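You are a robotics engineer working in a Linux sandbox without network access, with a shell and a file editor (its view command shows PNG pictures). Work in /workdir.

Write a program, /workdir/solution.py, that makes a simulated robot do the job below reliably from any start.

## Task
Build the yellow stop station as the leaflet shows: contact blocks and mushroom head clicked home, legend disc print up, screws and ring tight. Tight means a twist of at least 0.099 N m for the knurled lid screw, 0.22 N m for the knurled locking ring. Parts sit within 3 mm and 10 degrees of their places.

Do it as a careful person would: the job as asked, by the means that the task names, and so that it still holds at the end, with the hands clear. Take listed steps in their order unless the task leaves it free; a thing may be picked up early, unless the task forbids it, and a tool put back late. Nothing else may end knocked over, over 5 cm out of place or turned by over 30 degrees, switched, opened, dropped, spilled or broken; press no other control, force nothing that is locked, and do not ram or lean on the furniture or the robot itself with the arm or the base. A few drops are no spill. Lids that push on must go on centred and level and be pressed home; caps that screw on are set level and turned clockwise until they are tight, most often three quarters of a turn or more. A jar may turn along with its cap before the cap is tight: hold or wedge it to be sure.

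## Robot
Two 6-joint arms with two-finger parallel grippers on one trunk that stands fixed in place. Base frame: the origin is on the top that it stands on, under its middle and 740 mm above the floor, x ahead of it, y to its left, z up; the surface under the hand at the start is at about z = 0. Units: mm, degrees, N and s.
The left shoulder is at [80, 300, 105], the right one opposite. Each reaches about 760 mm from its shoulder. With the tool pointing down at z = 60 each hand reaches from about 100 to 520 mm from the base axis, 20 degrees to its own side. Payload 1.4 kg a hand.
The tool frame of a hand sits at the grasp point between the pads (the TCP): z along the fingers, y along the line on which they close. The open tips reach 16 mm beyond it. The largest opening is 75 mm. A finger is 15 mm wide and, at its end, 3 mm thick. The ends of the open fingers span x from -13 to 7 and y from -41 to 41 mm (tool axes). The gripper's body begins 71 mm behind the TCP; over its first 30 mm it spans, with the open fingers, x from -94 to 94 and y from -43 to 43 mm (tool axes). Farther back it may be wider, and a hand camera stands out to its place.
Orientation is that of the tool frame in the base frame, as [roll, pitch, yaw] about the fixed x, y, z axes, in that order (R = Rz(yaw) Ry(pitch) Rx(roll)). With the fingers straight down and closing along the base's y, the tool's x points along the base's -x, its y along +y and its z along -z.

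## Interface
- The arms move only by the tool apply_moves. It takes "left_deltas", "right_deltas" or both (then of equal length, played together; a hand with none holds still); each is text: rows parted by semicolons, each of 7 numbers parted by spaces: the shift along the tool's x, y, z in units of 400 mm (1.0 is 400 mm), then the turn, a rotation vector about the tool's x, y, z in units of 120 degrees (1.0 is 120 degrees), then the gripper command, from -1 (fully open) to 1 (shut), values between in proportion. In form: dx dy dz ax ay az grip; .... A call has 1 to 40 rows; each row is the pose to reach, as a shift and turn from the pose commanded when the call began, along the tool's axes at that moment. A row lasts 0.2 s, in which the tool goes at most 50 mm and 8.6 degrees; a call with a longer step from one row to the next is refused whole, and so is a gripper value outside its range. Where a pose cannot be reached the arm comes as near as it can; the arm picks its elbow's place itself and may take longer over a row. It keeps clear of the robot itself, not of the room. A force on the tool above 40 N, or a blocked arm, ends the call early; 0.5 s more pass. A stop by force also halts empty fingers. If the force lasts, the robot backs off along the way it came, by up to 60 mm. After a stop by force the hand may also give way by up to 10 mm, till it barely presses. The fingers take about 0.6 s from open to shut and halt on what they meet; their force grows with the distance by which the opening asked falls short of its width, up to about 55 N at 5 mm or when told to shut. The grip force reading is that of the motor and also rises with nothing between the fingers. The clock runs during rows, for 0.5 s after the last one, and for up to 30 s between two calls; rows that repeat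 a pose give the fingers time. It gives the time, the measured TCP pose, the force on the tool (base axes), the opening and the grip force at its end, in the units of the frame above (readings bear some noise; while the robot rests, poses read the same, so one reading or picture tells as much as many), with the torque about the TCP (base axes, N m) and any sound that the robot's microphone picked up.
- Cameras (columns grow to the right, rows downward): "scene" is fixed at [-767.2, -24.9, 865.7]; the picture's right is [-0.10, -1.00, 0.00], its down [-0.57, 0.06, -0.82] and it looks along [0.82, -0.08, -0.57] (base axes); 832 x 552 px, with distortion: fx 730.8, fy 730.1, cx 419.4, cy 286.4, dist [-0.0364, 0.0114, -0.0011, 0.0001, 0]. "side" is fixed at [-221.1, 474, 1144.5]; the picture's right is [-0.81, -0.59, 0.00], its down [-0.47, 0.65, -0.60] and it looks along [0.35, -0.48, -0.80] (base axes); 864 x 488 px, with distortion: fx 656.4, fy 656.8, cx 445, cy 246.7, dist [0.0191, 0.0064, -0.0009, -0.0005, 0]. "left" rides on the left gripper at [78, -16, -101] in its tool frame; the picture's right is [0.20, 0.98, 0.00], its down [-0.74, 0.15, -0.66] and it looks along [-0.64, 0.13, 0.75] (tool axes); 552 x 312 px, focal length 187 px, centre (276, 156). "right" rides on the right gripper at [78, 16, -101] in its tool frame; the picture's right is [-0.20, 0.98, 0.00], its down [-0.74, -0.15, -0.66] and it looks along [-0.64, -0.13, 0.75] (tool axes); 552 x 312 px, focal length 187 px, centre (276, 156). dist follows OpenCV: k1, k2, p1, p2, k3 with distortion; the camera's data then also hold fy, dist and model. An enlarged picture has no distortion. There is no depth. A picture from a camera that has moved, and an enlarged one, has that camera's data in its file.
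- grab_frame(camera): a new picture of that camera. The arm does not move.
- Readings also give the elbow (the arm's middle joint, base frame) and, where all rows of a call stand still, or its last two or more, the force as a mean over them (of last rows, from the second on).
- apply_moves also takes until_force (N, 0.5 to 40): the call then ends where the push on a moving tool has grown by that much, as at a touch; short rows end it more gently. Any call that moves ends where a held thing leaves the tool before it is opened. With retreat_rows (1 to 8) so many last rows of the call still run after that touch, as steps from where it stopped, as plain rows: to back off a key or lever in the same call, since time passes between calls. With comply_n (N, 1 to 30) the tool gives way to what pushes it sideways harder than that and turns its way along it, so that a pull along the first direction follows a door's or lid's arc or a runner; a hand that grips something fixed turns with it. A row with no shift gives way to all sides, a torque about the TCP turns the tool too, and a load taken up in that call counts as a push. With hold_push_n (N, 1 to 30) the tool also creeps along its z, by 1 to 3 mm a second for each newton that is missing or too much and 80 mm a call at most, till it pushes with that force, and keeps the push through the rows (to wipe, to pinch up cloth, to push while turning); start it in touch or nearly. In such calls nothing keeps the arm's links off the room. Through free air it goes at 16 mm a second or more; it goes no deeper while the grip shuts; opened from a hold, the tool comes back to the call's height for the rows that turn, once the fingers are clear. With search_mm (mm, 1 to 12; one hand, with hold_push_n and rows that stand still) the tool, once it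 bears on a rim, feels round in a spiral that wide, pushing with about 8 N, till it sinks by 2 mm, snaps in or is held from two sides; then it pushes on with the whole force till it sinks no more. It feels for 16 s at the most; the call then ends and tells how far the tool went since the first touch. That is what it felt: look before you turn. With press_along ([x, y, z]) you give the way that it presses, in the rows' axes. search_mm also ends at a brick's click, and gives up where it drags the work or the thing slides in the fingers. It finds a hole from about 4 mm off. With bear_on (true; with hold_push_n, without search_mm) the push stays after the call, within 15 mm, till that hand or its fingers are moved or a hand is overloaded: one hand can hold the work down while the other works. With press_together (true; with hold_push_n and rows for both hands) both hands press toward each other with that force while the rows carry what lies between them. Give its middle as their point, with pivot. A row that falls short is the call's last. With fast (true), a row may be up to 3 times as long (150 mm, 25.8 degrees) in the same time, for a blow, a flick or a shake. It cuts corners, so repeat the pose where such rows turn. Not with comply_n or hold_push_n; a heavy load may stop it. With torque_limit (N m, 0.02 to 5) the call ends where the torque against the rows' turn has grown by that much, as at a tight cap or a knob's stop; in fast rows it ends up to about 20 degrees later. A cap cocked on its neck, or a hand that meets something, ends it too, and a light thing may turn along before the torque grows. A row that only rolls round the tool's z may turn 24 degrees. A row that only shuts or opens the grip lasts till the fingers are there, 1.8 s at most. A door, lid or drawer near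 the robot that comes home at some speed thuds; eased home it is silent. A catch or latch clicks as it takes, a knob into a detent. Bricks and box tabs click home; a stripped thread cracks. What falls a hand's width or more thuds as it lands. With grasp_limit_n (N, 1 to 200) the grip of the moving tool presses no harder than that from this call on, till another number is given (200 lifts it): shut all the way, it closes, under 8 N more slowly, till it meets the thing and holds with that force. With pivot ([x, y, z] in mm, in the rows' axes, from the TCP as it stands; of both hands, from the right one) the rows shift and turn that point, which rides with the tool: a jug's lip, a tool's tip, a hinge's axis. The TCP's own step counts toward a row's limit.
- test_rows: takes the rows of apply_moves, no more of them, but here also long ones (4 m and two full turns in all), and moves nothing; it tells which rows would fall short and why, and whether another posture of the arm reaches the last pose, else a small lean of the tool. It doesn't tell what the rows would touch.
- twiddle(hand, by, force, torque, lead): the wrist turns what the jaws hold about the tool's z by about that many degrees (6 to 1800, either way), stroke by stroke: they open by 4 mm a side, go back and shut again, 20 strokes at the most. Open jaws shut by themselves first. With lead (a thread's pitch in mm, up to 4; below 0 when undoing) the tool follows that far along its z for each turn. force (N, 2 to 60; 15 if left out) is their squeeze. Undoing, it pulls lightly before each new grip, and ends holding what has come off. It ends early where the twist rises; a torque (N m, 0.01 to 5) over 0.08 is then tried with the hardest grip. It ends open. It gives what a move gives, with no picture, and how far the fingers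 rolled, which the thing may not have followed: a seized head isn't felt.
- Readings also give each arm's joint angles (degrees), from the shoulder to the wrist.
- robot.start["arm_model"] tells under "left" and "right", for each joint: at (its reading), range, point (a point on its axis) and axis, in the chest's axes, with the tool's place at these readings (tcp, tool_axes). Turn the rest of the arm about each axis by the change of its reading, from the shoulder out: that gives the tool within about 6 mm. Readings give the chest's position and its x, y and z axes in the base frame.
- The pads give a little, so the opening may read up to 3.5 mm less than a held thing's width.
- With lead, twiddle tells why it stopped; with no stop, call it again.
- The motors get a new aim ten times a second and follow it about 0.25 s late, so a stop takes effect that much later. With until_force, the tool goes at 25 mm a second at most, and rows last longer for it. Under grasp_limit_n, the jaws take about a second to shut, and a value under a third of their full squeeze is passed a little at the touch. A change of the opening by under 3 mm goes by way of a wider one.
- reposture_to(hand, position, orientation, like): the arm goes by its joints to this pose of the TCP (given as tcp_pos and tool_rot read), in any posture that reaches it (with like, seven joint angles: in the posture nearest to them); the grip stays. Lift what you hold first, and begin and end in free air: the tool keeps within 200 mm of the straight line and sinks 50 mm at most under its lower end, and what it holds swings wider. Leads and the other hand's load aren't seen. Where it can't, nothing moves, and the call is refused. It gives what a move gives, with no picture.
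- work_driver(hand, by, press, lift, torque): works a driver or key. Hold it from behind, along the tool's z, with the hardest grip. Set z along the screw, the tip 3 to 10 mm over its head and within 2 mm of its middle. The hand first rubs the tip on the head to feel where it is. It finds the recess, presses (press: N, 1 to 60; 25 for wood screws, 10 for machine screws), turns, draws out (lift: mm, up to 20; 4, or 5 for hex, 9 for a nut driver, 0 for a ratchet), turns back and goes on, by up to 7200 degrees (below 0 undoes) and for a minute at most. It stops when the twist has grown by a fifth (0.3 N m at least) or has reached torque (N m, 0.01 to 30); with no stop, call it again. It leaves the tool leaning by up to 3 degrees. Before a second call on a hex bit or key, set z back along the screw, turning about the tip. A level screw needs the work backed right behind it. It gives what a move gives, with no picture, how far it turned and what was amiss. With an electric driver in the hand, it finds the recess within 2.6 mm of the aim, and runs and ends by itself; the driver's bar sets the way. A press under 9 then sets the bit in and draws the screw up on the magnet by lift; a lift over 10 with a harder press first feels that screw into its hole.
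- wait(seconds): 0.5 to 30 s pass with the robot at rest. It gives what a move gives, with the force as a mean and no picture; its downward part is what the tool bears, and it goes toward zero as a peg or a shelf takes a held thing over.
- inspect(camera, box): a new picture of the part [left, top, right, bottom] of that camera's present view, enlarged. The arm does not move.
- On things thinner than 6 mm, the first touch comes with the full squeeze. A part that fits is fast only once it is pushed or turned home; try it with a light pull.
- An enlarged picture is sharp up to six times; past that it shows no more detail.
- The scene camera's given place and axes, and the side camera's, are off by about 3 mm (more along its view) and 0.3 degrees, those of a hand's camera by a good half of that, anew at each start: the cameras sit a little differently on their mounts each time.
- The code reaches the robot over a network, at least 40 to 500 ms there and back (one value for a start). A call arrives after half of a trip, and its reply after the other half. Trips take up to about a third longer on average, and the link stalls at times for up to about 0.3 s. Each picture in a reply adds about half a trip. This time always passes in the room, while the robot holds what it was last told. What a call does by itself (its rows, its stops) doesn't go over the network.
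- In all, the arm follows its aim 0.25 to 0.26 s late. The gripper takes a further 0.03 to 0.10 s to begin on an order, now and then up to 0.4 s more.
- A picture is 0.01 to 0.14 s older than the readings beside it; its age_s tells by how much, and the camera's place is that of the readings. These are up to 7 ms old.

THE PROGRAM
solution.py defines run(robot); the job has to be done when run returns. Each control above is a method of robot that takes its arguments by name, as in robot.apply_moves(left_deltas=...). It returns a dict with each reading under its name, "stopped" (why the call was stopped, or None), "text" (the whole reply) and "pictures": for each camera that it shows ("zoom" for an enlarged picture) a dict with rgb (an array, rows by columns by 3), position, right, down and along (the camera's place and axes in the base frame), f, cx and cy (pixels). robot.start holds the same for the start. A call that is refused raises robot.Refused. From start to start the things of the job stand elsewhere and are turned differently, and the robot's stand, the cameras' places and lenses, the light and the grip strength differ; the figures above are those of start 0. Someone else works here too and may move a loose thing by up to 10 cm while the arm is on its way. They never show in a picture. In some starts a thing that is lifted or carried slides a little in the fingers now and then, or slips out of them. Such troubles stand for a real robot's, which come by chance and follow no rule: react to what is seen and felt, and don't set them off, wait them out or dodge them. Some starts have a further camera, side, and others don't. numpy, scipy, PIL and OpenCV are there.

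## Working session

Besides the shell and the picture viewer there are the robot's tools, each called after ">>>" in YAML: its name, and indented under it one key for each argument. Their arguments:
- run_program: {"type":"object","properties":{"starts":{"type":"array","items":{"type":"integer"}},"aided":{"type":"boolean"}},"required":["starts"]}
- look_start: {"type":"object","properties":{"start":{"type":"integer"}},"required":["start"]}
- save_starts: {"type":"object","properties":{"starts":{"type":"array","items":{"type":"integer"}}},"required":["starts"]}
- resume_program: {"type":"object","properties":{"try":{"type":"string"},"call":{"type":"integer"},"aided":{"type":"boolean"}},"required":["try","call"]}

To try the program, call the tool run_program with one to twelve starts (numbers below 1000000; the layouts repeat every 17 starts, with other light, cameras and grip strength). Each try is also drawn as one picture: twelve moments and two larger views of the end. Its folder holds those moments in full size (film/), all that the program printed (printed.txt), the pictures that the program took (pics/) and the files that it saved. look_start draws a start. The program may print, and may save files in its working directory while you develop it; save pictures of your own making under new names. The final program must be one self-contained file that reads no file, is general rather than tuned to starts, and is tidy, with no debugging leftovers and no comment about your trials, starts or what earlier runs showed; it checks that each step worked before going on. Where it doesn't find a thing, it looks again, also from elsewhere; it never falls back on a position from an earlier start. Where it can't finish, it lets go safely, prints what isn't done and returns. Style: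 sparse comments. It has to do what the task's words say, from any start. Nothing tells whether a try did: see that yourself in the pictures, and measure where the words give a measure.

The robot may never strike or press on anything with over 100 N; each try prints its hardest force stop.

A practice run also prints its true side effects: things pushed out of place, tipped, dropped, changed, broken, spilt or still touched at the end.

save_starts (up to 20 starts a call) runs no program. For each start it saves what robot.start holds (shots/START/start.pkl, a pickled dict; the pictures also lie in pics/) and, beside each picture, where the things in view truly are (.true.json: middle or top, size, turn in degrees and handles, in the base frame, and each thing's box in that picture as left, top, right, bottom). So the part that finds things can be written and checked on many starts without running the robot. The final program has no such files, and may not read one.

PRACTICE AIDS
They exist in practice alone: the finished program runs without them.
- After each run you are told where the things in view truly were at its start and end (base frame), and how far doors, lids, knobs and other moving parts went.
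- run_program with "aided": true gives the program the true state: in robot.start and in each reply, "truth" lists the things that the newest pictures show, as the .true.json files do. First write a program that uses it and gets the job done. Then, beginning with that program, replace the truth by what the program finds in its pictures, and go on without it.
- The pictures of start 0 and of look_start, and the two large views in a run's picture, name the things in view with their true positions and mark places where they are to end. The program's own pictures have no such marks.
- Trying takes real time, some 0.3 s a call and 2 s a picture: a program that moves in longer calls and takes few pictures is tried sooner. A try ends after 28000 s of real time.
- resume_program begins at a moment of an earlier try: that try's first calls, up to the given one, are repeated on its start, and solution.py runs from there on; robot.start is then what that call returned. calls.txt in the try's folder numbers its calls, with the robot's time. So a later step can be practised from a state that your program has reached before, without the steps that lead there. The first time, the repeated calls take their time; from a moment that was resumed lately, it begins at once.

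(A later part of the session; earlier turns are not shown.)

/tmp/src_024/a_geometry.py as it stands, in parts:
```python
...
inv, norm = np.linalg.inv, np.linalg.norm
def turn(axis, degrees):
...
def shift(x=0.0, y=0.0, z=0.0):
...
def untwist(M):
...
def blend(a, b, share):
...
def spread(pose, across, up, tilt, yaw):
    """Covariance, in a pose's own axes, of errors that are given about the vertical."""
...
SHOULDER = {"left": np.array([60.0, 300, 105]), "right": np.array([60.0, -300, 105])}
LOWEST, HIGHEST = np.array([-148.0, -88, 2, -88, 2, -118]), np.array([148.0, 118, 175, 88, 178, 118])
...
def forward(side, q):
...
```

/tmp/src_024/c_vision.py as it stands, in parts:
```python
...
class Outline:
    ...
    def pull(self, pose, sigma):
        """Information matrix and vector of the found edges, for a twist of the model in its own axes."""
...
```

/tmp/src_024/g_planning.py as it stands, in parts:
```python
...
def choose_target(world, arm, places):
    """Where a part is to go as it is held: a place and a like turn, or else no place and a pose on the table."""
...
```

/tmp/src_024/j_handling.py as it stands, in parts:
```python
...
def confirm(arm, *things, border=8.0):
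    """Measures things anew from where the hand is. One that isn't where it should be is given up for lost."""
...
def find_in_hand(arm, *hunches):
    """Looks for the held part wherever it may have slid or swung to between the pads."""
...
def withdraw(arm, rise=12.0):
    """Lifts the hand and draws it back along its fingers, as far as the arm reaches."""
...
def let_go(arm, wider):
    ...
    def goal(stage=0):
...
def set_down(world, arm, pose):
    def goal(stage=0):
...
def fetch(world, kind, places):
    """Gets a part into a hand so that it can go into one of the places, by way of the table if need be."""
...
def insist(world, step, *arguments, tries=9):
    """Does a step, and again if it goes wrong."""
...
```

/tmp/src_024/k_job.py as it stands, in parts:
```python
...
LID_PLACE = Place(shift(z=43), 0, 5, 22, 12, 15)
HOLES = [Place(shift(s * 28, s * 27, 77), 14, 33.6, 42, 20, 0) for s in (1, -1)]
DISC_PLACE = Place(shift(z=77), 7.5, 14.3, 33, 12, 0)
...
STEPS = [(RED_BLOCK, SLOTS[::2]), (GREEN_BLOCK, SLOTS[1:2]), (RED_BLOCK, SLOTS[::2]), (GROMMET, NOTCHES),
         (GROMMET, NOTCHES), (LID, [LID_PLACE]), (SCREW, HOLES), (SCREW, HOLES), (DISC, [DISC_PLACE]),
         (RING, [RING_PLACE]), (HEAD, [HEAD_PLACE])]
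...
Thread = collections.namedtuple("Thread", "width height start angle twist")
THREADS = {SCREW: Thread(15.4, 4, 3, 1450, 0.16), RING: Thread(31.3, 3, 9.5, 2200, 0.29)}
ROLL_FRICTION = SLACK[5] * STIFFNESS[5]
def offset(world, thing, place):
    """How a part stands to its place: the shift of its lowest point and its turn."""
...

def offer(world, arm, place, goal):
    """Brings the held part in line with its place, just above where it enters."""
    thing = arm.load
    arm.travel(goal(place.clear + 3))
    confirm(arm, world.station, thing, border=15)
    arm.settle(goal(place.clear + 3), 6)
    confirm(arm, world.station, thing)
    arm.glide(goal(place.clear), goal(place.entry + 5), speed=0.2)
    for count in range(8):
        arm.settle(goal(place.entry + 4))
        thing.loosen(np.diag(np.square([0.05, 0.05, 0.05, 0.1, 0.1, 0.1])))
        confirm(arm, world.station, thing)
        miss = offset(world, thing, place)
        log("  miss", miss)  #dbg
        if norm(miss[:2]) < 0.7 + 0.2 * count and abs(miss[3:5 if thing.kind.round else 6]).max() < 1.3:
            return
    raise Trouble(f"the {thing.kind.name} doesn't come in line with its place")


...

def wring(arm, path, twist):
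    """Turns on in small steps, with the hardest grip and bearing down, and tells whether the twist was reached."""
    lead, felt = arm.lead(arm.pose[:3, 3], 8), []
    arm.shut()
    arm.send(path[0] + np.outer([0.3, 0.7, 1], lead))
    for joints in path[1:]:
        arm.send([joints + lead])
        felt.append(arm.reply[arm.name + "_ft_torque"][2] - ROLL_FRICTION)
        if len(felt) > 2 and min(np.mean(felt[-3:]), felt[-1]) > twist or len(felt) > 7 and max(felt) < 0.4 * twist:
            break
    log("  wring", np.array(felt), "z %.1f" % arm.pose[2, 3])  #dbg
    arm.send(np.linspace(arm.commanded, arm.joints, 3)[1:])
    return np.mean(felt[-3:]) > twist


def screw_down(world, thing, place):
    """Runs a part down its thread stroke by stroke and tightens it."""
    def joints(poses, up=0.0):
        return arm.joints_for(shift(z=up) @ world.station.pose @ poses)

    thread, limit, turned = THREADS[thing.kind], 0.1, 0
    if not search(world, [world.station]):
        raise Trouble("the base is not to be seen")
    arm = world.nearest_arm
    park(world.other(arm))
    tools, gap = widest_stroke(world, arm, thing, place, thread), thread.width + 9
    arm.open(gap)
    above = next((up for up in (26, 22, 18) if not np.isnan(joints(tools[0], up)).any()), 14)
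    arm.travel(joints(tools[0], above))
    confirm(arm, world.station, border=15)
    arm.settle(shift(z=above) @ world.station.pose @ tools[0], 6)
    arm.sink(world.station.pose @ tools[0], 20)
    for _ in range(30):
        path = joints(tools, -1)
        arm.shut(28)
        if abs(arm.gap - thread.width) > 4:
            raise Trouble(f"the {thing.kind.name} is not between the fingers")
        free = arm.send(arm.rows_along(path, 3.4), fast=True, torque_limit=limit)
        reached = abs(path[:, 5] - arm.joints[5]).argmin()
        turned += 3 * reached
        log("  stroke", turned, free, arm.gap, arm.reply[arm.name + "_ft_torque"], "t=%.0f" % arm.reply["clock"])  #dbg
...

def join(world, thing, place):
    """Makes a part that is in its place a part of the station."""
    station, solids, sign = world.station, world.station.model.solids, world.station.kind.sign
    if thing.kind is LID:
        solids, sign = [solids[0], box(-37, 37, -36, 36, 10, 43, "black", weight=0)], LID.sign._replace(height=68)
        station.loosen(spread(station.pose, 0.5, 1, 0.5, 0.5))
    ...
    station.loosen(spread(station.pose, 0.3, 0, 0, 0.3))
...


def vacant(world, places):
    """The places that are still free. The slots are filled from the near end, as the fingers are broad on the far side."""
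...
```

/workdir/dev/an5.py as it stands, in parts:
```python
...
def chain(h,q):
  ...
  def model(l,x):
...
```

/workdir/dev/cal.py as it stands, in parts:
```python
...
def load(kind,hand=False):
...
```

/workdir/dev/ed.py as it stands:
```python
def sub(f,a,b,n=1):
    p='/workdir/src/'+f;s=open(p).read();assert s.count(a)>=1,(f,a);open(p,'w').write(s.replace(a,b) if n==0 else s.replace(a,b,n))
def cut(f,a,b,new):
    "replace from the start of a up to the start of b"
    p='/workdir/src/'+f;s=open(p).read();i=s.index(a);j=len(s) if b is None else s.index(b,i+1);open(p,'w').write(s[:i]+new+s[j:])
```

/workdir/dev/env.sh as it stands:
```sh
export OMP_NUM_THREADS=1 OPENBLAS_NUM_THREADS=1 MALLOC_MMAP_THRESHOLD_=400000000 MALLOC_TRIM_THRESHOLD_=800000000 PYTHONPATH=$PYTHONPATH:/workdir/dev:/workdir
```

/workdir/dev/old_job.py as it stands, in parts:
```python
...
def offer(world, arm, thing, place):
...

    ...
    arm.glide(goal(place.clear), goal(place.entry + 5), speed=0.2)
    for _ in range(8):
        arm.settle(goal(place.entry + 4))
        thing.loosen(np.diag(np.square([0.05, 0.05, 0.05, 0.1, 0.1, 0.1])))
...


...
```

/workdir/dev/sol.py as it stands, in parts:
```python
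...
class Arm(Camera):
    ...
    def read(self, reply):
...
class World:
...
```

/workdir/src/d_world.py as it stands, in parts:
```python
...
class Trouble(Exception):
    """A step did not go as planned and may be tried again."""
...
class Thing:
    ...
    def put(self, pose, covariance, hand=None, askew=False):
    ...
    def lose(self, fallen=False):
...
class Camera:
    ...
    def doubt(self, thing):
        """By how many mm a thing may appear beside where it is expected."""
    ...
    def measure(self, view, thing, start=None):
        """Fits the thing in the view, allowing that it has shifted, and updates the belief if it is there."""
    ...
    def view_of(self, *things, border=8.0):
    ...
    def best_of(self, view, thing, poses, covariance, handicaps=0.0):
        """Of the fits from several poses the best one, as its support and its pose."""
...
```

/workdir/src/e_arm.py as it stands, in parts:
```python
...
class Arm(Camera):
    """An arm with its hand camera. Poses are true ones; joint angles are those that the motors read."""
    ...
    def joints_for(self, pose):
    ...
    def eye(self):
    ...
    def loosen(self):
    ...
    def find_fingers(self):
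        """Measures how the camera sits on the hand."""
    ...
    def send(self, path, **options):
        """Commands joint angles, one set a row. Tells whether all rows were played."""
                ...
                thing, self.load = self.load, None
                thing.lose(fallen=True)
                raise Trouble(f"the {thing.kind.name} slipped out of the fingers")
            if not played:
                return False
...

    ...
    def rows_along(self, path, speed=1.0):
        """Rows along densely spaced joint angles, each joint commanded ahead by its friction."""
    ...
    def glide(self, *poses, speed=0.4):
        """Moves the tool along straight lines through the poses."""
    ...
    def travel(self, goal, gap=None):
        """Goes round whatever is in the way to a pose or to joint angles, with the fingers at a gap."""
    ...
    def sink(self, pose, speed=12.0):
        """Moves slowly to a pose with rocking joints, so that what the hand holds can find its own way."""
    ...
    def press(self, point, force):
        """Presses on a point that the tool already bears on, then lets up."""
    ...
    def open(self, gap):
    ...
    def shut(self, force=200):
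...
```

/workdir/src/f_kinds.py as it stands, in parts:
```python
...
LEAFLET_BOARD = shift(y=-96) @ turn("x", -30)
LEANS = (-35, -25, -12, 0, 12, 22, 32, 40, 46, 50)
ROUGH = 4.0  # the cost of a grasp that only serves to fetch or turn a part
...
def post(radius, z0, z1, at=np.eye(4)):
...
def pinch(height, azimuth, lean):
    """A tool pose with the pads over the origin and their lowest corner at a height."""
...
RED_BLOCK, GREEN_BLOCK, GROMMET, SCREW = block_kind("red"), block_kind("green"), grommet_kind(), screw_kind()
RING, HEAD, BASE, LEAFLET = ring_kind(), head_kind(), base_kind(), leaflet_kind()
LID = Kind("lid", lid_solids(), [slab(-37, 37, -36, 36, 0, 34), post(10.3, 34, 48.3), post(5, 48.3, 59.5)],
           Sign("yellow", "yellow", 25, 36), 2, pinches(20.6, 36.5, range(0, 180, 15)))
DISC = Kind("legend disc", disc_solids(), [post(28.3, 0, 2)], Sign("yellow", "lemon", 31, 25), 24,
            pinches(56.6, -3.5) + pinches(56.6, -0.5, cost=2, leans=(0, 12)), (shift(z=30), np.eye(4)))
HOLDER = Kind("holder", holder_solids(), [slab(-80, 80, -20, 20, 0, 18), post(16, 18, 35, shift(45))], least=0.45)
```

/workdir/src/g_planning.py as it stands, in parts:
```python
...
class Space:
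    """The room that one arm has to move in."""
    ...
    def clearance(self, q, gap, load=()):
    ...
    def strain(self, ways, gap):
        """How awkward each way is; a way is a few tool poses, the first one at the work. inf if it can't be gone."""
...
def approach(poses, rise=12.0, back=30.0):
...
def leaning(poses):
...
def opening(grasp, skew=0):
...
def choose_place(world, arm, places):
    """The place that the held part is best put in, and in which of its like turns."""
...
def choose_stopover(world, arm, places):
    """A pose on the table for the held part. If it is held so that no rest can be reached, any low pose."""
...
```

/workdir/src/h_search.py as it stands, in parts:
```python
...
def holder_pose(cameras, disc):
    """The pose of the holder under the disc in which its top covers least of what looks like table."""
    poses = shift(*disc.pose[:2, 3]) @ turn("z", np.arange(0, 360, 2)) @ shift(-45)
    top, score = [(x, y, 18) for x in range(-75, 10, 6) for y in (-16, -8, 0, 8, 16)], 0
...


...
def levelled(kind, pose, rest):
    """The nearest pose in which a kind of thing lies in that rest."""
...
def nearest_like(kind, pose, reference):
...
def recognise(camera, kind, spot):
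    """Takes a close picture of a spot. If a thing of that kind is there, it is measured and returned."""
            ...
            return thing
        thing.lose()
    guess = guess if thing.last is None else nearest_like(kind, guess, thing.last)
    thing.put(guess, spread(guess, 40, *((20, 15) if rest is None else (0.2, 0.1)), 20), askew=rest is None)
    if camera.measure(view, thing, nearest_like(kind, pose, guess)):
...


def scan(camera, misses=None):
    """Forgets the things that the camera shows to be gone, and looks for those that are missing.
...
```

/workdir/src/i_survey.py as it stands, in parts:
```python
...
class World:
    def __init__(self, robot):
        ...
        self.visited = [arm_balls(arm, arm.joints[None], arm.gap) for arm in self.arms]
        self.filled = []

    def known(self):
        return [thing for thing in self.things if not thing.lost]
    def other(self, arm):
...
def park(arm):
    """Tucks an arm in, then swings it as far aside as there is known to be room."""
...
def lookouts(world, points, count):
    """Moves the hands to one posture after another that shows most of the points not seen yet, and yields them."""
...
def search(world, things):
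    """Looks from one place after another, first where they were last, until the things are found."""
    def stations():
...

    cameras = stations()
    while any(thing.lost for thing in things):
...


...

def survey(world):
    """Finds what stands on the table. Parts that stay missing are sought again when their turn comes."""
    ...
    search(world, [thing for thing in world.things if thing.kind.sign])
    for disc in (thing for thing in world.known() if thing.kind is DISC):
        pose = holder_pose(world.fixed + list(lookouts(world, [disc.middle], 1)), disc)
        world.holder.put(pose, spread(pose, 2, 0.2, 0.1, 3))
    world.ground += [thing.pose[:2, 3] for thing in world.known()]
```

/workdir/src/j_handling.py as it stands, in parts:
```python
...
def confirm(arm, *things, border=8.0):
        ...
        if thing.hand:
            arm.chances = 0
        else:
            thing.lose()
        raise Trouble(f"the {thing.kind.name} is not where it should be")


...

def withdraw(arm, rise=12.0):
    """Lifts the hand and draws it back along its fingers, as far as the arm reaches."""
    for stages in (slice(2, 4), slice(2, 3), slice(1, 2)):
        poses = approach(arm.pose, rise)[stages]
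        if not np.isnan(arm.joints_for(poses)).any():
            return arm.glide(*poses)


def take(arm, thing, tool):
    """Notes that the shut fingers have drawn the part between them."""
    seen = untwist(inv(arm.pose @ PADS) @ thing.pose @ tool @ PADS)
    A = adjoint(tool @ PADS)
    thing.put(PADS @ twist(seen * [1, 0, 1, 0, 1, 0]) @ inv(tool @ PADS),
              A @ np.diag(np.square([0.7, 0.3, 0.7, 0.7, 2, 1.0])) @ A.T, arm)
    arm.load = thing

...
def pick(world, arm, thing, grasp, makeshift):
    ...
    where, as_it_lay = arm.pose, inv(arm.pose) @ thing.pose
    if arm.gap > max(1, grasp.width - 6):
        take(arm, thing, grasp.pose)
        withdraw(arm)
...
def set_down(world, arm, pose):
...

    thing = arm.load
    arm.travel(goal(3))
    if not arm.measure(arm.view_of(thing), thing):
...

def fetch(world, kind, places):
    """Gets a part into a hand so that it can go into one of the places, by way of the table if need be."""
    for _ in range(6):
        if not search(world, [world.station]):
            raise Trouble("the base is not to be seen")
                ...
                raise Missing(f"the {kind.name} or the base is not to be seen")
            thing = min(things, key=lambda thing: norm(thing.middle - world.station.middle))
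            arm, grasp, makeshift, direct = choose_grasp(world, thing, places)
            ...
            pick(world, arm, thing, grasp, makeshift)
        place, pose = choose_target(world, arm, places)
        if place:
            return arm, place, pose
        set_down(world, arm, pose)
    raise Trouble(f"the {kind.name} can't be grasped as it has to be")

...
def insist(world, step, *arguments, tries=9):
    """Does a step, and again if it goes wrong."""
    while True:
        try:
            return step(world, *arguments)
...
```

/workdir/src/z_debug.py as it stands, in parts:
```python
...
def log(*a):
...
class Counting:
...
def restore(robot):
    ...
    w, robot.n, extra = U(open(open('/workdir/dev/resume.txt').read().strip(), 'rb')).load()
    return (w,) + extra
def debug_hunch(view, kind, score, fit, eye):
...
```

```bash
cd /workdir; . dev/env.sh; cat > /tmp/e1.py <<'EOF'
from ed import *
f='i_survey.py'
sub(f,'''        self.filled = []

''','''        self.filled, self.setbacks, self.rng = [], 0, np.random.default_rng(0)

    def whims(self, shape):
        """Random costs that grow while a step keeps failing, so that it is tried in other ways."""
        return 1.5 * min(self.setbacks, 4) * self.rng.random(shape)

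''')
cut(f,'    cameras = stations()','def survey','''    cameras, misses = stations(), []
    while any(thing.lost for thing in things):
        camera = next(cameras, None)
        if camera is None:
            for thing in things:
                thing.fallen |= thing.lost and bool(thing.kind.grasps)
            return False
        scan(camera, misses)
    return True


def vantages(arm, point, stands):
    """Moves the hand to look down on a point from some sides and heights, as far as it can, and yields it each time."""
    out = point - SHOULDER[arm.name]
    for yaw, height in stands:
        poses = np.array([shift(*point) @ shift(z=height) @ turn("z", np.degrees(np.arctan2(out[1], out[0])))
                          @ turn("y", 180 - lean) @ turn("z", -yaw) @ shift(z=-back)
                          for back in (0, 60) for lean in (15, 30, 45, 60)])
        q = arm.joints_for(poses)
        q = q[((q > LOWEST + 2) & (q < HIGHEST - 2)).all(1)]
        q = q[Space(arm.world, arm).clearance(q, arm.gap, arm.cargo) > 15]
        if len(q):
            arm.travel(q[0])
            yield arm


def meet(world, arm):
    """Learns an arm's errors by looking at its fingers, and at the station from several sides."""
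    station = world.station
    park(world.other(arm))
    for gap in (75, 40):
        arm.open(gap)
        arm.find_fingers()
    above = station.pose[:3, 3] + [0, 0, station.model.points[:, 2].max() / 2]
    for _ in vantages(arm, above, ((0, 130), (60, 100), (-60, 100), (0, 80))):
        arm.met |= arm.measure(arm.view_of(station, border=25 + 2 * arm.doubt(station)), station)
        scan(arm)
        if station.lost:
            break
    if not arm.met:
        raise Trouble(f"the {arm.name} hand doesn't see the base")


def find_holder(world):
    """Places the holder under the disc that lies on its peg."""
    holder, disc = world.holder, next((t for t in world.known() if t.kind is DISC and not t.hand), None)
    if disc is None or abs(disc.pose[2, 3] - DISC.rests[0][2, 3]) > 5 or disc.fallen:
        return
    if holder.lost or norm((holder.pose @ PEG - disc.pose)[:2, 3]) > 10:
        holder.anchor = None
        cameras = world.fixed + list(lookouts(world, [disc.middle], 1))
        pose = holder_pose(cameras, disc)
        holder.put(pose, spread(pose, 2, 0.2, 0.1, 3))
        poses, views = pose @ PEG @ turn("z", np.arange(-18, 19, 4)) @ inv(PEG), [c.view_of(holder, border=30) for c in cameras]
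        support, pose = max((camera.best_of(view, holder, poses, spread(pose, 3, 2, 0.5, 2))
                             for camera, view in zip(cameras, views)), key=lambda fit: fit[0])
        if support > HOLDER.least:
            holder.put(levelled(HOLDER, pose, np.eye(4)), spread(pose, 2, 0.2, 0.1, 3))


''')
cut(f,'    for disc in (thing for thing in world.known() if thing.kind is DISC):','    world.ground +=','    find_holder(world)\n')
sub('h_search.py','@ turn("z", np.arange(0, 360, 2)) @ shift(-45)','@ turn("z", np.arange(0, 360, 2)) @ inv(PEG)')
sub('f_kinds.py','LEANS = (','PEG = shift(45)  # where on the holder the disc lies\nLEANS = (')
sub('f_kinds.py','post(16, 18, 35, shift(45))','post(16, 18, 35, PEG)')

f='j_handling.py'
cut(f,'def withdraw','def take','''def withdraw(arm, rise=12.0):
    """Lifts the hand till what it holds is clear, then draws it back along its fingers, as far as the arm reaches."""
    space, best = Space(arm.world, arm), (-np.inf, ())
    for more, stages in itertools.product((0, 12, 24, 36), (slice(2, 4), slice(2, 3), slice(1, 2))):
        poses = approach(arm.pose, rise + more)[stages]
        q = arm.joints_for(poses)
        if ((q > LOWEST - 2) & (q < HIGHEST + 2)).all():
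            room = space.clearance(np.linspace(q[0], q[-1], 4), arm.gap, arm.cargo).min()
            best = max(best, (min(room, 4) + stages.stop - more / 30, poses), key=lambda way: way[0])
    if len(best[1]):
        arm.glide(*best[1])


''')
sub(f,'''    if arm.gap > max(1, grasp.width - 6):
''','''    if -2.4 < arm.gap - grasp.width < 1.5:
''')
sub(f,'''    thing.lose()
    arm.open(opening(grasp, makeshift[0]))
''','''    thing.lose(fallen=True)
    arm.open(opening(grasp, makeshift[0]))
''')
cut(f,'    thing = arm.load\n    arm.travel(goal(3))','def fetch','''    thing, kind = arm.load, arm.load.kind
    arm.travel(goal(3))
    if not arm.measure(arm.view_of(thing), thing):
        find_in_hand(arm)
    arm.glide(goal(2))
    arm.sink(shift(z=-0.5) @ goal())
    let_go(arm, 10)
    withdraw(arm)
    rests = [nearest_like(kind, levelled(kind, thing.pose, rest), thing.pose) for rest in kind.rests]
    rest = min(rests, key=lambda rest: norm(untwist(inv(rest) @ thing.pose)))
    thing.fallen |= norm(untwist(inv(rest) @ thing.pose) / [3, 3, 3, 10, 10, 10]) > 1
    thing.put(rest, spread(rest, 2, 0.2, 0.1, 3))
    if recognise(arm, kind, thing.middle) is not thing and not thing.lost:
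        thing.fallen = True
        confirm(arm, thing, border=20)


''')
sub(f,'for _ in range(6):\n        if not search','for _ in range(8):\n        if not search')
sub(f,'''            thing = min(things, key''','''            find_holder(world)
            thing = min(things, key''')
sub(f,'''        place, pose = choose_target(world, arm, places)
        if place:
            return arm, place, pose
        set_down(world, arm, pose)
''','''        place, like = choose_place(world, arm, places) if arm.chances > 0 else (None, None)
        if place:
            return arm, place, like
        set_down(world, arm, choose_stopover(world, arm, places))
''')
sub(f,'''    """Does a step, and again if it goes wrong."""
    while True:
''','''    """Does a step, and again if it goes wrong."""
    for world.setbacks in itertools.count():
''')
sub('k_job.py','''                arm.chances = 0
                set_down(world, arm, choose_target(world, arm, STEPS[len(world.filled)][1])[1])
''','''                set_down(world, arm, choose_stopover(world, arm, STEPS[len(world.filled)][1]))
''')
EOF
python3 /tmp/e1.py; grep -n "lowered\|miss\|height\|TROUBLE" runs/024_start1029/log.txt | sed -n 1,90p | cut -c1-150
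```

```text
77:  miss [ 2.12 -0.8   9.09 -0.02 -0.31 -0.15]
80:  miss [ 1.75 -0.9   9.56 -0.07 -0.26 -0.11]
83:  miss [ 1.69 -1.34  9.75 -0.18 -0.2   0.06]
86:  miss [ 2.02 -0.49  9.88 -0.02 -0.24 -0.02]
89:  miss [ 1.78 -1.01 10.56 -0.11 -0.18  0.03]
92:  miss [ 2.24 -0.33  9.87 -0.09 -0.26  0.08]
95:  miss [ 0.99 -1.76 10.36 -0.37  0.02 -0.12]
98:  miss [ 1.29 -1.42 10.38 -0.18 -0.06  0.04]
103:  lowered 0 [ 0.25  0.05  0.16 -0.03  0.16  0.23] True
120:  miss [ 2.04 -0.67  8.66  0.03 -0.17 -0.15]
123:  miss [ 1.92 -2.28  9.86 -0.3  -0.12 -0.01]
126:  miss [ 1.4  -0.31  8.83  0.1  -0.06 -0.13]
129:  miss [ 2.16 -0.94  8.78 -0.1  -0.29 -0.1 ]
132:  miss [ 1.7  -1.14 10.05 -0.12 -0.14 -0.11]
135:  miss [ 1.32 -0.45  9.92 -0.03 -0.01 -0.03]
140:  lowered 0 [-0.06  0.19  0.27 -0.34  0.32  0.33] True
156:  miss [ 2.49 -0.   10.18 -0.02 -0.34  0.01]
159:  miss [ 1.25 -1.41 10.7  -0.17 -0.14 -0.03]
162:  miss [ 1.43 -0.69  8.81  0.13 -0.24 -0.19]
165:  miss [ 1.72 -1.19  8.14 -0.01 -0.2  -0.08]
168:  miss [ 2.37  0.29  8.67  0.19 -0.32  0.03]
171:  miss [ 1.28 -1.27 10.57 -0.17 -0.06  0.08]
174:  miss [ 1.76 -0.74 11.6  -0.09 -0.16 -0.06]
177:  miss [ 1.22 -2.09 10.41 -0.36 -0.12  0.13]
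178:TROUBLE the red block doesn't come in line with its place t=246
186:  miss [ 2.04 -2.8  11.94 -0.51 -0.09 -0.14]
189:  miss [ 2.47 -2.24 10.   -0.33 -0.1   0.31]
192:  miss [ 2.56 -1.18 10.09 -0.1  -0.14  0.07]
195:  miss [ 1.18 -1.43 10.46 -0.18 -0.07  0.03]
198:  miss [ 1.63 -0.7  10.45  0.   -0.2   0.01]
201:  miss [ 1.67  0.23  8.85  0.01 -0.3  -0.22]
206:  lowered 0 [ 0.03 -0.03  0.19 -0.27  0.34  0.14] True
224:  miss [ 2.74 -1.32 20.78 -0.09 -0.4   0.09]
227:  miss [ 1.94 -0.83 21.4   0.05 -0.19  0.08]
230:  miss [ 1.51 -0.69 21.14 -0.02 -0.27  0.06]
233:  miss [ 1.91 -0.08 21.49  0.21 -0.35  0.05]
236:  miss [ 1.85 -1.   21.26 -0.04 -0.37  0.19]
239:  miss [ 1.87 -0.51 21.24 -0.05 -0.25  0.02]
242:  miss [ 1.07 -1.11 22.66 -0.13 -0.07 -0.39]
245:  lowered 11.5 [ 0.2  -1.93 17.83 -0.92  0.38  0.26] False
248:  lowered 11.5 [ 0.09 -2.01 17.66 -1.03  0.4   0.2 ] False
251:  lowered 11.5 [-0.   -2.15 17.58 -1.07  0.39  0.17] False
252:TROUBLE the grommet doesn't go in t=355
260:  miss [ 1.6  -0.82 22.92 -0.03 -0.22 -0.03]
263:  miss [ 2.87 -1.86 21.25 -0.07 -0.22 -0.03]
266:  miss [ 1.55 -1.33 21.77 -0.03 -0.16  0.29]
269:  miss [ 2.38 -0.77 21.98 -0.04 -0.31  0.21]
272:  miss [ 0.7  -0.25 22.62 -0.09 -0.1  -0.02]
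275:  lowered 11.5 [ 0.11  0.01 10.76 -0.13  0.09  0.09] False
279:  height grommet 0.77 [ 0.7   0.13  1.6  -0.13  0.71  0.05]
295:  miss [ 0.85 -0.48 23.47  0.01  0.03 -0.34]
298:  miss [ 1.93 -1.13 23.29 -0.2  -0.06 -0.12]
301:  miss [ 2.19 -0.96 23.34 -0.18 -0.09  0.05]
304:  miss [ 2.16 -1.61 23.07 -0.25 -0.12  0.13]
307:  miss [ 1.7  -0.95 21.44  0.01 -0.27 -0.04]
310:  miss [ 1.6   0.56 21.08  0.18 -0.26  0.01]
313:  lowered 11.5 [ 0.22 -1.89 17.66 -0.81  0.21 -0.11] False
316:  lowered 11.5 [ 0.19 -2.09 17.7  -0.87  0.23 -0.13] False
319:  lowered 11.5 [ 0.19 -2.26 17.69 -0.99  0.28 -0.15] False
320:TROUBLE the grommet doesn't go in t=454
328:  miss [ 1.55 -0.08 23.05  0.04 -0.15 -0.32]
331:  miss [ 1.68 -1.77 22.19 -0.13 -0.18  0.01]
334:  miss [ 1.85 -0.79 21.82 -0.01 -0.3  -0.05]
337:  miss [ 1.53  0.4  21.56  0.08 -0.23 -0.06]
340:  miss [ 1.33 -0.03 22.36 -0.   -0.08  0.06]
343:  lowered 11.5 [ 0.67 -2.42 17.8  -0.79  0.14  0.02] False
346:  lowered 11.5 [ 0.48 -2.79 17.69 -1.1   0.33  0.15] False
349:  lowered 11.5 [ 0.5  -2.98 17.77 -1.17  0.33  0.22] False
350:TROUBLE the grommet doesn't go in t=491
358:  miss [ 1.66 -0.41 22.01  0.14 -0.19 -0.08]
361:  miss [ 2.34 -0.62 21.59  0.02 -0.33  0.11]
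364:  miss [ 2.05 -0.45 21.66  0.06 -0.29  0.17]
367:  miss [ 1.57 -0.77 22.15 -0.04 -0.16  0.1 ]
370:  miss [ 1.5  -1.61 22.64 -0.26 -0.1  -0.28]
373:  miss [ 1.42 -1.54 22.24 -0.29 -0.07  0.14]
376:  miss [ 1.19 -1.44 22.99 -0.3  -0.19  0.11]
379:  lowered 11.5 [ 0.56  0.1  11.79 -0.16  0.08  0.17] False
383:  height grommet 0.95 [ 1.09 -0.08  1.74 -0.37  0.82 -0.61]
401:  miss [ 1.02  0.27  8.75  0.05 -0.   -0.13]
404:  miss [ 1.48 -0.57  9.33 -0.16 -0.1  -0.02]
407:  miss [ 1.16 -0.6   8.9  -0.29 -0.1  -0.18]
410:  miss [ 1.66  0.01  8.08 -0.05 -0.14  0.22]
413:  miss [ 2.09  0.75  7.82  0.11 -0.31 -0.01]
416:  miss [ 0.84  0.03  8.75 -0.07 -0.1   0.06]
420:  lowered 0 [ 0.9   0.63  0.24 -0.01 -0.08  0.18] False
449:  miss [ 0.65  0.04 35.78  2.7  -1.91 -0.24]
452:  miss [ 1.29  0.31 35.3   0.73 -0.82 -0.  ]
455:  miss [ 0.32 -0.18 37.33  0.22 -0.21 -0.  ]
458:  lowered 27.6 [ 0.64 -1.38 25.03  0.09 -0.2   0.12] False
461:  lowered 14 [-0.08 -2.24 17.53 -0.79  0.24  0.17] False
```

```bash
cd /workdir; sed -n 66,104p runs/024_start1029/log.txt | cut -c1-170; sed -n 60,70p runs/024_start1029/calls.txt | cut -c1-250; ls runs/024_start1029; for s in 1021 1025 1026 1028 1029 1032 1033 1035; do echo $s $(grep "  miss" runs/024_start$s/log.txt | tr -d '[]' | awk '{n++; x+=$2; y+=$3; r+=sqrt($2*$2+$3*$3)} END{printf "n=%d mx=%.2f my=%.2f r=%.2f", n, x/n, y/n, r/n}'); done
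```

```text
  fit023 left red block ok s=0.81 z=2.8 len=194 [0.39 0.11 1.57 0.02 0.29 0.1 ]
  at grasp [-0.36  0.05  0.95]
  shut 33.0 33.6 57.9
  fit024 left red block(held) ok s=0.92 z=1.0 len=181 [-0.02  0.2   0.58  0.33  0.5   0.01]
  target 0 4.3
  fit025 left base ok s=0.91 z=1.6 len=571 [ 0.69 -0.31 -0.82  0.1   0.01  0.01]
  fit026 left red block(held) ok s=0.76 z=0.6 len=185 [0.13 0.05 0.09 0.03 0.09 0.03]
  fit027 left base ok s=0.93 z=0.9 len=579 [ 0.23 -0.04 -0.25  0.09  0.02 -0.01]
  fit028 left red block(held) ok s=0.76 z=0.7 len=183 [ 0.13 -0.05  0.08 -0.08 -0.04  0.1 ]
  fit029 left base ok s=0.91 z=0.7 len=400 [ 0.23 -0.28 -0.18  0.04  0.04  0.03]
  fit030 left red block(held) ok s=0.79 z=0.8 len=162 [ 0.16  0.04  0.18  0.01 -0.08  0.03]
  miss [ 2.12 -0.8   9.09 -0.02 -0.31 -0.15]
  fit031 left base ok s=0.90 z=0.3 len=406 [-0.16  0.09 -0.05  0.04  0.01 -0.03]
  fit032 left red block(held) ok s=0.79 z=0.7 len=162 [ 0.13  0.03  0.12  0.   -0.08  0.03]
  miss [ 1.75 -0.9   9.56 -0.07 -0.26 -0.11]
  fit033 left base ok s=0.92 z=0.4 len=405 [ 0.07 -0.12 -0.05  0.    0.01  0.03]
  fit034 left red block(held) ok s=0.79 z=0.5 len=163 [ 0.11  0.01  0.1   0.01 -0.05 -0.01]
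  miss [ 1.69 -1.34  9.75 -0.18 -0.2   0.06]
  fit035 left base ok s=0.91 z=0.5 len=392 [ 0.   -0.08  0.01  0.01  0.02  0.  ]
  fit036 left red block(held) ok s=0.83 z=0.4 len=163 [ 0.08  0.02  0.07  0.02 -0.04  0.  ]
  miss [ 2.02 -0.49  9.88 -0.02 -0.24 -0.02]
  fit037 left base ok s=0.91 z=0.3 len=403 [ 0.13 -0.04 -0.04  0.02  0.01  0.02]
  fit038 left red block(held) ok s=0.81 z=0.4 len=162 [ 0.08  0.01  0.07 -0.01 -0.03  0.  ]
  miss [ 1.78 -1.01 10.56 -0.11 -0.18  0.03]
  fit039 left base ok s=0.92 z=0.6 len=390 [-0.39  0.14  0.02  0.    0.   -0.07]
  fit040 left red block(held) ok s=0.84 z=0.3 len=161 [ 0.06  0.    0.06 -0.01 -0.01  0.02]
  miss [ 2.24 -0.33  9.87 -0.09 -0.26  0.08]
  fit041 left base ok s=0.92 z=1.4 len=400 [ 0.11  0.17 -0.15  0.02 -0.01 -0.  ]
  fit042 left red block(held) ok s=0.85 z=0.3 len=162 [ 0.06  0.    0.06 -0.01  0.   -0.01]
  miss [ 0.99 -1.76 10.36 -0.37  0.02 -0.12]
  fit043 left base ok s=0.91 z=0.7 len=405 [-0.27  0.21 -0.08  0.01  0.   -0.06]
  fit044 left red block(held) ok s=0.85 z=0.3 len=164 [ 0.05  0.    0.05 -0.01 -0.   -0.01]
  miss [ 1.29 -1.42 10.38 -0.18 -0.06  0.04]
  SOUND left 120.4 ['heard: snap']
  press 14 F [1.13, -0.18, 12.9] z 55.9 ['heard: snap']
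  fit045 left base ok s=0.91 z=1.4 len=384 [-0.94  0.52 -0.06  0.02  0.02 -0.15]
  fit046 left red block(held) ok s=0.85 z=0.3 len=133 [-0.01 -0.01  0.01  0.   -0.01 -0.  ]
  lowered 0 [ 0.25  0.05  0.16 -0.03  0.16  0.23] True
CHECKPOINT 104 DONE red block t=126
60 54.4 s inspect
61 57.0 s apply_moves
62 58.4 s apply_moves
63 58.5 s inspect
64 58.8 s inspect
65 59.0 s inspect
66 59.3 s inspect
67 59.6 s inspect
68 62.6 s apply_moves
69 63.6 s apply_moves
70 63.7 s inspect
calls.txt
ck_104.pkl
ck_141.pkl
ck_199.pkl
ck_262.pkl
ck_346.pkl
ck_385.pkl
ck_492.pkl
ck_597.pkl
ck_627.pkl
ck_65.pkl
ck_729.pkl
ck_754.pkl
film
film.png
fits
log.txt
pics
printed.txt
solution.py
1021 n=15 mx=0.36 my=0.21 r=0.86
1025 n=22 mx=-0.05 my=-0.09 r=0.87
1026 n=14 mx=0.45 my=-0.56 r=1.15
1028 n=25 mx=-0.56 my=0.42 r=1.01
1029 n=76 mx=1.59 my=-0.69 r=1.85
1032 n=14 mx=-0.06 my=0.23 r=0.67
1033 n=12 mx=-1.03 my=-0.03 r=1.23
1035 n=14 mx=-0.13 my=0.36 r=0.80
```

```bash
cd /workdir; . dev/env.sh; python3 build.py lib; cat > /tmp/t.py <<'EOF'
exec(open('/workdir/dev/sol.py').read())
import glob
class R: pass
B={'left':[],'right':[]}
for d in sorted(glob.glob('/workdir/shots/*'))[:12]:
    r=R();r.start=pickle.load(open(d+'/start.pkl','rb'));w=World(r)
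    for a in w.arms: B[a.name].append(untwist(a.bracket))
for k in B: print(k); print(np.array(B[k]))
print({k:v for k,v in r.start.items() if k.startswith('left')}); print({k:v for k,v in r.start['pictures']['left'].items() if k!='rgb'})
EOF
python3 /tmp/t.py; cat build.py
```

```text
2082 lines
left
[[  78.18  -16.26 -101.26  -34.2   -27.97   74.71]
 [  77.37  -15.52 -100.55  -34.3   -28.08   74.73]
 [  77.32  -16.08 -100.58  -34.29  -27.94   74.75]
 [  78.28  -15.85 -100.72  -34.46  -27.98   74.73]
 [  77.9   -16.7  -100.66  -34.4   -27.96   74.72]
 [  77.4   -16.58 -100.94  -34.37  -28.01   74.76]
 [  77.96  -16.67 -100.71  -34.28  -28.01   74.61]
 [  77.27  -15.29 -100.63  -34.36  -28.07   74.66]
 [  77.84  -15.17 -100.49  -34.43  -27.98   74.74]
 [  77.36  -16.45 -100.46  -34.25  -27.95   74.72]
 [  78.39  -15.93 -100.98  -34.28  -28.01   74.68]
 [  77.78  -15.79 -100.38  -34.3   -28.06   74.68]]
right
[[  77.4    15.93 -100.32  -29.4   -36.3    96.87]
 [  78.26   16.   -100.54  -29.57  -36.3    96.87]
 [  78.22   16.33 -100.37  -29.43  -36.18   96.83]
 [  77.37   15.31 -100.37  -29.46  -36.25   96.89]
 [  77.25   16.44 -100.26  -29.61  -36.26   96.81]
 [  77.56   16.52 -100.    -29.58  -36.25   96.9 ]
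 [  77.38   16.38 -100.45  -29.42  -36.29   96.74]
 [  78.34   15.57 -100.26  -29.63  -36.35   96.73]
 [  77.48   15.71 -100.51  -29.57  -36.2    96.79]
 [  78.1    16.23 -100.4   -29.47  -36.26   96.83]
 [  77.26   15.79 -100.37  -29.49  -36.32   96.77]
 [  77.73   15.58 -100.33  -29.43  -36.32   96.87]]
{'left_tcp_pos': [298.3, 243.4, 125.8], 'left_tool_rot': [-179.7, -0.7, 179.8], 'left_contact_force': [-0.9, 0.5, -0.9], 'left_ft_torque': [0.01, 0.02, -0.04], 'left_finger_gap': 75.0, 'left_grasp_force': 0.1, 'left_joint angles': [11.1, 4.0, 0.0, 100.5, 76.2, 89.5, 10.9], 'left_elbow': [98.1, 291.1, 369.2]}
{'position': array([221.7, 228.4, 227.2]), 'right': array([-0.2 ,  0.98, -0.  ]), 'down': array([0.75, 0.15, 0.65]), 'along': array([ 0.63,  0.13, -0.76]), 'f': 187.3, 'cx': 276.0, 'cy': 156.0, 'age_s': 0.085}
import sys,glob,re
final='final' in sys.argv
files=sorted(glob.glob('/workdir/src/[a-y]_*.py'))
extra=[a for a in sys.argv[1:] if a.endswith('.py')]
text='\n\n'.join(open(f).read().rstrip('\n')+'\n' for f in files+([] if final else ['/workdir/src/z_debug.py'])+extra)
if final: text=''.join(l for l in text.splitlines(True) if not l.rstrip().endswith('#dbg'))
open('/workdir/dev/sol.py' if 'lib' in sys.argv else '/workdir/solution.py','w').write(text)
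if 'lib' not in sys.argv and not final and not extra: open('/workdir/dev/sol.py','w').write(text)
compile(text,'solution','exec');print(len(text.splitlines()),'lines')
```

```bash
cd /workdir; . dev/env.sh; cat > /tmp/e2.py <<'EOF'
from ed import *
f='k_job.py'
sub(f,'14, 33.6, 42, 20, 0)','14, 33.6, 42, 35, 0)')
sub(f,'THREADS = {SCREW: Thread(15.4, 4, 3, 1450, 0.16), RING: Thread(31.3, 3, 9.5, 2200, 0.29)}','THREADS = {SCREW: Thread(15.4, 4, 3, 1450, 0.2), RING: Thread(31.3, 3, 9.5, 2160, 0.3)}')
cut(f,'def offer','def wring','''def align(world, arm, place, goal, aim):
    """Brings the held part in line with its place, or beside it by aim, just above where it enters."""
    thing = arm.load
    for count in range(8):
        arm.settle(goal(place.entry + 4, aim))
        thing.loosen(np.diag(np.square([0.05, 0.05, 0.05, 0.1, 0.1, 0.1])))
        confirm(arm, world.station, thing)
        miss = offset(world, thing, place)
        log("  miss", miss)  #dbg
        if norm(miss[:2] - aim) < 0.7 + 0.2 * count and abs(miss[3:5 if thing.kind.round else 6]).max() < 1.3:
            return
    raise Trouble(f"the {thing.kind.name} doesn't come in line with its place")


def lower(world, arm, place, goal, aim, effort):
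    """Lets the held part down into its place and presses it home if it needs that. Tells whether it got there."""
    thing = arm.load
    for height in [place.entry - 6] * (place.entry > place.release + 12) + [place.release]:
        arm.sink(goal(height + 1 - 2 * effort, aim))
        if place.force:
            arm.press(thing.pose[:3, 3], effort * place.force)
        confirm(arm, world.station, thing)
        miss = offset(world, thing, place)
        log("  lowered", height, miss, arm.clicked)  #dbg
        if miss[2] > min(height + 3, (height + place.entry) / 2) or norm(miss[:2]) > 3:
            return False
    return True


def clicked_home(arm, place):
    """Whether a part that has been pressed down was heard to click, if need be under more force, or resists a pull."""
    for effort in (1.5, 2):
        if not arm.clicked:
            arm.press(arm.load.pose[:3, 3], effort * place.force)
    before = arm.pose[2, 3]
    if not arm.clicked:
        arm.press(arm.load.pose[:3, 3], -6)
    return arm.pose[2, 3] < before + 3


def insert(world, arm, place, like):
    """Takes the held part down into its place. Where it sticks, it is lifted and aimed anew."""
    def goal(height, aside=(0, 0)):
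        return world.station.pose @ shift(*aside, height) @ place.pose @ like @ inv(thing.local)

    def rise(height):
        arm.glide(shift(z=goal(height)[2, 3] - arm.pose[2, 3]) @ arm.pose)

    thing, aim, arm.clicked = arm.load, np.zeros(2), False
    arm.travel(goal(place.clear + 3))
    confirm(arm, world.station, thing, border=15)
    arm.settle(goal(place.clear + 3), 6)
    confirm(arm, world.station, thing)
    arm.glide(goal(place.clear), goal(place.entry + 5), speed=0.2)
    try:
        for effort in (1, 1, 1.5, 1.5, 2):
            align(world, arm, place, goal, aim)
            if lower(world, arm, place, goal, aim, effort):
                if not place.force or thing.kind is LID or clicked_home(arm, place):
                    return
            aim = np.clip(aim - 0.4 * offset(world, thing, place)[:2], -1, 1)
            rise(place.entry + 5)
        raise Trouble(f"the {thing.kind.name} doesn't go in")
    except Trouble:
        if arm.load:
            rise(place.clear)
        raise


def height_of(world, arm, thing, place):
    """How high a loose part stands above its place; inf if it isn't seen in line with it."""
    seat = nearest_like(thing.kind, world.station.pose @ place.pose, thing.pose)
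    thing.put(seat, thing.leeway)
    view = arm.view_of(world.station, thing, border=12)
    arm.measure(view, world.station)
    seat, heights = nearest_like(thing.kind, world.station.pose @ place.pose, seat), np.arange(0, place.entry + 2, 2.5)
    support, pose = arm.best_of(view, thing, shift(z=heights) @ seat,
                                np.diag(np.square([0.5, 0.5, 1.2, 1.5, 1.5, 1])), 0.05 * (heights > 4))
    thing.put(pose, spread(pose, 1, 1, 1, 2))
    log("  height", thing.kind.name, "%.2f" % support, offset(world, thing, place))  #dbg
    return offset(world, thing, place)[2] if support > thing.kind.least - 0.1 else np.inf


def stands_below(world, arm, thing, place, limit):
    """Whether a loose part is in its place below a height, as seen from where the hand is or else from elsewhere."""
    views = itertools.chain([arm], vantages(arm, (world.station.pose @ place.pose)[:3, 3], ((0, 70), (50, 70), (-50, 70))))
    return any(height_of(world, arm, thing, place) < limit for _ in views)


def put_in(world, kind, places):
    """Fetches a part and leaves it in one of the places, a threaded one on the start of its thread."""
    arm, place, like = fetch(world, kind, places)
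    thing = arm.load
    arm.chances -= 1
    insert(world, arm, place, like)
    let_go(arm, 7)
    released = arm.pose
    withdraw(arm, 20)
    if kind is GROMMET and 2.5 < height_of(world, arm, thing, place) < place.entry - 2:
        arm.open(8)
        arm.glide(shift(z=14) @ released)
        arm.sink(shift(z=-4) @ released)
        withdraw(arm, 20)
    limit = 4 + (THREADS[kind].start if kind in THREADS else 0)
    if not place.force and kind is not RING and not stands_below(world, arm, thing, place, limit):
        thing.lose(fallen=True)
        raise Trouble(f"the {kind.name} has not dropped into its place")
    return thing, place


def widest_stroke(world, arm, thing, place, thread):
    """Pinches about a part's axis, 3 degrees apart, that make a wide clockwise turn with as little lean as there is
    room for, and at which of them the hand can come and go."""
    space, gap, strokes = Space(world, arm, [thing]), thread.width + 9, []
    for lean in range(0, 31, 6):
        tools = np.array([place.pose @ pinch(thread.height, azimuth, lean) for azimuth in range(180, -180, -3)])
        free, entry = (space.strain(np.stack([shift(z=up) @ world.station.pose @ tools for up in ups]), gap)
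                       for ups in ((-1, 5), (0, 10, 20)))
        order = np.roll(np.arange(len(free)), -free.argmax())
        runs = [list(run) for ok, run in itertools.groupby(order, lambda k: free[k] < 4) if ok]
        strokes += [(len(run) - 1.5 * lean, tools[run], entry[run].argmin()) for run in runs
                    if len(run) > 20 and entry[run].min() < 5]
    if not strokes:
        raise Trouble(f"there is no room to turn the {thing.kind.name}")
    log("  strokes", [(round(leaning(s[1] @ inv(turn("z", 0)))[0]), len(s[1]), s[0]) for s in strokes])  #dbg
    return max(strokes, key=lambda stroke: stroke[0])[1:]


''')
cut(f,'def wring','def join','''def wring(arm, path, twist):
    """Turns on in small steps, with the hardest grip and bearing down, and tells whether the twist was reached."""
    lead, felt = arm.lead(arm.pose[:3, 3], 8), []
    arm.shut()
    arm.send(path[0] + np.outer([0.3, 0.7, 1], lead))
    for joints in path[1:]:
        arm.send([joints + lead])
        felt.append(arm.reply[arm.name + "_ft_torque"][2] - ROLL_FRICTION)
        if len(felt) > 3 and min(np.mean(felt[-4:]), felt[-1]) > twist or len(felt) > 9 and max(felt) < 0.4 * twist:
            break
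    log("  wring", np.array(felt), "z %.1f" % arm.pose[2, 3])  #dbg
    arm.send(np.linspace(arm.commanded, arm.joints, 3)[1:])
    return np.mean(felt[-4:]) > twist


def screw_down(world, thing, place):
    """Runs a part down its thread stroke by stroke and tightens it."""
    def joints(poses, up=0.0):
        return arm.joints_for(shift(z=up) @ world.station.pose @ poses)

    def swing(start, end):
        """Takes the open fingers from one pinch of the stroke to another."""
        arm.open(gap)
        if start != end:
            arm.send(arm.rows_along(joints(tools[np.linspace(start, end, abs(end - start) + 1, dtype=int)], 1), 3.4), fast=True)

    def reached():
        return abs(joints(tools)[:, 5] - arm.joints[5]).argmin()

    thread, limit, turned = THREADS[thing.kind], 0.1, 0
    if not search(world, [world.station]):
        raise Trouble("the base is not to be seen")
    arm = world.nearest_arm
    park(world.other(arm))
    (tools, entry), gap = widest_stroke(world, arm, thing, place, thread), thread.width + 9
    arm.open(gap)
    arm.travel(joints(tools[entry], 20))
    confirm(arm, world.station, border=15)
    arm.settle(shift(z=20) @ world.station.pose @ tools[entry], 6)
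    arm.sink(world.station.pose @ tools[entry], 20)
    swing(entry, 0)
    for _ in range(20 + thread.angle // len(tools)):
        arm.shut(28)
        if abs(arm.gap - thread.width) > 4:
            raise Trouble(f"the {thing.kind.name} is not between the fingers")
        free = arm.send(arm.rows_along(joints(tools, -1), 3.4), fast=True, torque_limit=limit)
        turned += 3 * reached()
        log("  stroke", turned, free, arm.gap, arm.reply[arm.name + "_ft_torque"], "t=%.0f" % arm.reply["clock"])  #dbg
        swing(reached(), 0)
        world.station.loosen(spread(world.station.pose, 0.3, 0, 0, 0.5))
        arm.measure(arm.view_of(world.station), world.station)
        if free and turned < 1.2 * thread.angle:
            continue
        arm.settle(world.station.pose @ tools[0], 6)
        tight = wring(arm, joints(np.array([blend(a, b, share) for a, b in zip(tools[:20], tools[1:]) for share in (0, 0.5)])), thread.twist)
        swing(reached(), entry if tight else 0)
        if tight:
            arm.glide(shift(z=20) @ arm.pose)
            height_of(world, arm, thing, place)  #dbg
            return
        if turned > 1.7 * thread.angle:
            break
        limit += 0.02
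        arm.settle(world.station.pose @ tools[0], 6)
    raise Trouble(f"the {thing.kind.name} doesn't get tight")


''')
sub('z_debug.py',"    return (w,) + extra","""    if not hasattr(w, 'rng'):
        w.setbacks, w.rng = 0, np.random.default_rng(0)
        for t in w.things: t.fallen = t.askew = False
    return (w,) + extra""")
EOF
python3 /tmp/e2.py
cat > dev/x20.py <<'EOF'
_settle, _shoot = Arm.settle, Arm.shoot
def settle(self, pose, rows=12):
    g = self.joints_for(pose); _settle(self, pose, rows)
    log('   SETTLE q-g', self.joints - g, 'c-g', self.commanded - g, 'ja-q', np.delete(self.reply[self.name + '_joint angles'], 2) - self.joints, 'q', self.joints)
def shoot(self, *a):
    q = self.joints; p = forward(self.name, q); v = _shoot(self, *a); log('   SHOOT', self.joints - q, untwist(inv(p) @ forward(self.name, self.joints))); return v
Arm.settle, Arm.shoot = settle, shoot
def run(robot):
    robot = Counting(robot); world = restore(robot)[0]
    kind, places = STEPS[len(world.filled)]
    insist(world, put_in, kind, vacant(world, places), tries=1)
EOF
python3 build.py dev/x20.py; echo /workdir/runs/024_start1029/ck_104.pkl > dev/resume.txt
```

```text
Traceback (most recent call last):
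  File "/workdir/build.py", line 9, in <module>
    compile(text,'solution','exec');print(len(text.splitlines()),'lines')
    ~~~~~~~^^^^^^^^^^^^^^^^^^^^^^^^
  File "solution", line 2000
    thread, limit, turned = THREADS[thing.kind], 0.1, 0
                                                       ^
IndentationError: unindent does not match any outer indentation level
```

>>> resume_program:
  try: "024_start1029"
  call: 104

```text
start 1029: the program crashed; ended at 125 s after 0 calls; force stops 0; side effects: none; picture: runs/025_start1029/film.png
truly, at the start (base frame, mm): stop station base middle [305.0, 83.0, 24.0], turned 73.0 degrees; cable grommet middle [451.0, 148.0, 10.0], turned 71.0 degrees; cable grommet middle [204.0, 317.0, 10.0], turned -145.0 degrees; stop station lid middle [321.0, -208.0, 30.0], turned -87.0 degrees; legend disc middle [453.0, -119.0, 31.0], turned -85.0 degrees; contact block middle [204.0, 253.0, 22.0], turned 163.0 degrees; contact block middle [288.0, 380.0, 22.0], turned 149.0 degrees; contact block middle [186.0, -1.0, 22.0], turned -28.0 degrees; knurled lid screw middle [440.0, 106.0, 8.0], turned -76.0 degrees; knurled lid screw middle [155.0, -189.0, 8.0], turned -28.0 degrees; knurled locking ring middle [343.0, -96.0, 5.0], turned 64.0 degrees; mushroom head middle [176.0, 378.0, 11.0], turned 47.0 degrees; screw holder middle [448.0, -74.0, 18.0], turned -85.0 degrees; stop station leaflet middle [610.0, 84.0, 133.0], turned -89.0 degrees
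truly, at the end (base frame, mm): stop station base middle [305.0, 83.0, 24.0], turned 73.0 degrees; cable grommet middle [451.0, 148.0, 10.0], turned 71.0 degrees; cable grommet middle [204.0, 317.0, 10.0], turned -145.0 degrees; stop station lid middle [321.0, -208.0, 30.0], turned -87.0 degrees; legend disc middle [453.0, -119.0, 31.0], turned -85.0 degrees; contact block middle [204.0, 253.0, 22.0], turned 163.0 degrees; contact block middle [288.0, 380.0, 22.0], turned 149.0 degrees; contact block middle [310.0, 100.0, 35.0], turned -107.0 degrees; knurled lid screw middle [440.0, 106.0, 8.0], turned -76.0 degrees; knurled lid screw middle [155.0, -189.0, 8.0], turned -28.0 degrees; knurled locking ring middle [343.0, -96.0, 5.0], turned 64.0 degrees; mushroom head middle [176.0, 378.0, 11.0], turned 47.0 degrees; screw holder middle [448.0, -74.0, 18.0], turned -85.0 degrees; stop station leaflet middle [610.0, 84.0, 133.0], turned -89.0 degrees
Traceback (most recent call last):
  File "solution.py", line 2000
    thread, limit, turned = THREADS[thing.kind], 0.1, 0
                                                       ^
IndentationError: unindent does not match any outer indentation level
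```

```bash
cd /workdir; . dev/env.sh; python3 - <<'EOF'
from ed import *
cut('k_job.py','\ndef joints(poses, up=0.0):','\ndef join(world','')
EOF
python3 build.py dev/x20.py && python3 -m pyflakes solution.py 2>&1 | head; grep -n "^def " src/k_job.py
```

```text
2139 lines
python3.13: No module named pyflakes
21:def offset(world, thing, place):
27:def align(world, arm, place, goal, aim):
41:def lower(world, arm, place, goal, aim, effort):
56:def clicked_home(arm, place):
67:def insert(world, arm, place, like):
96:def height_of(world, arm, thing, place):
110:def stands_below(world, arm, thing, place, limit):
116:def put_in(world, kind, places):
137:def widest_stroke(world, arm, thing, place, thread):
155:def wring(arm, path, twist):
170:def screw_down(world, thing, place):
222:def join(world, thing, place):
236:def vacant(world, places):
243:def assemble(world):
252:def stand_clear(world):
262:def run(robot):
```

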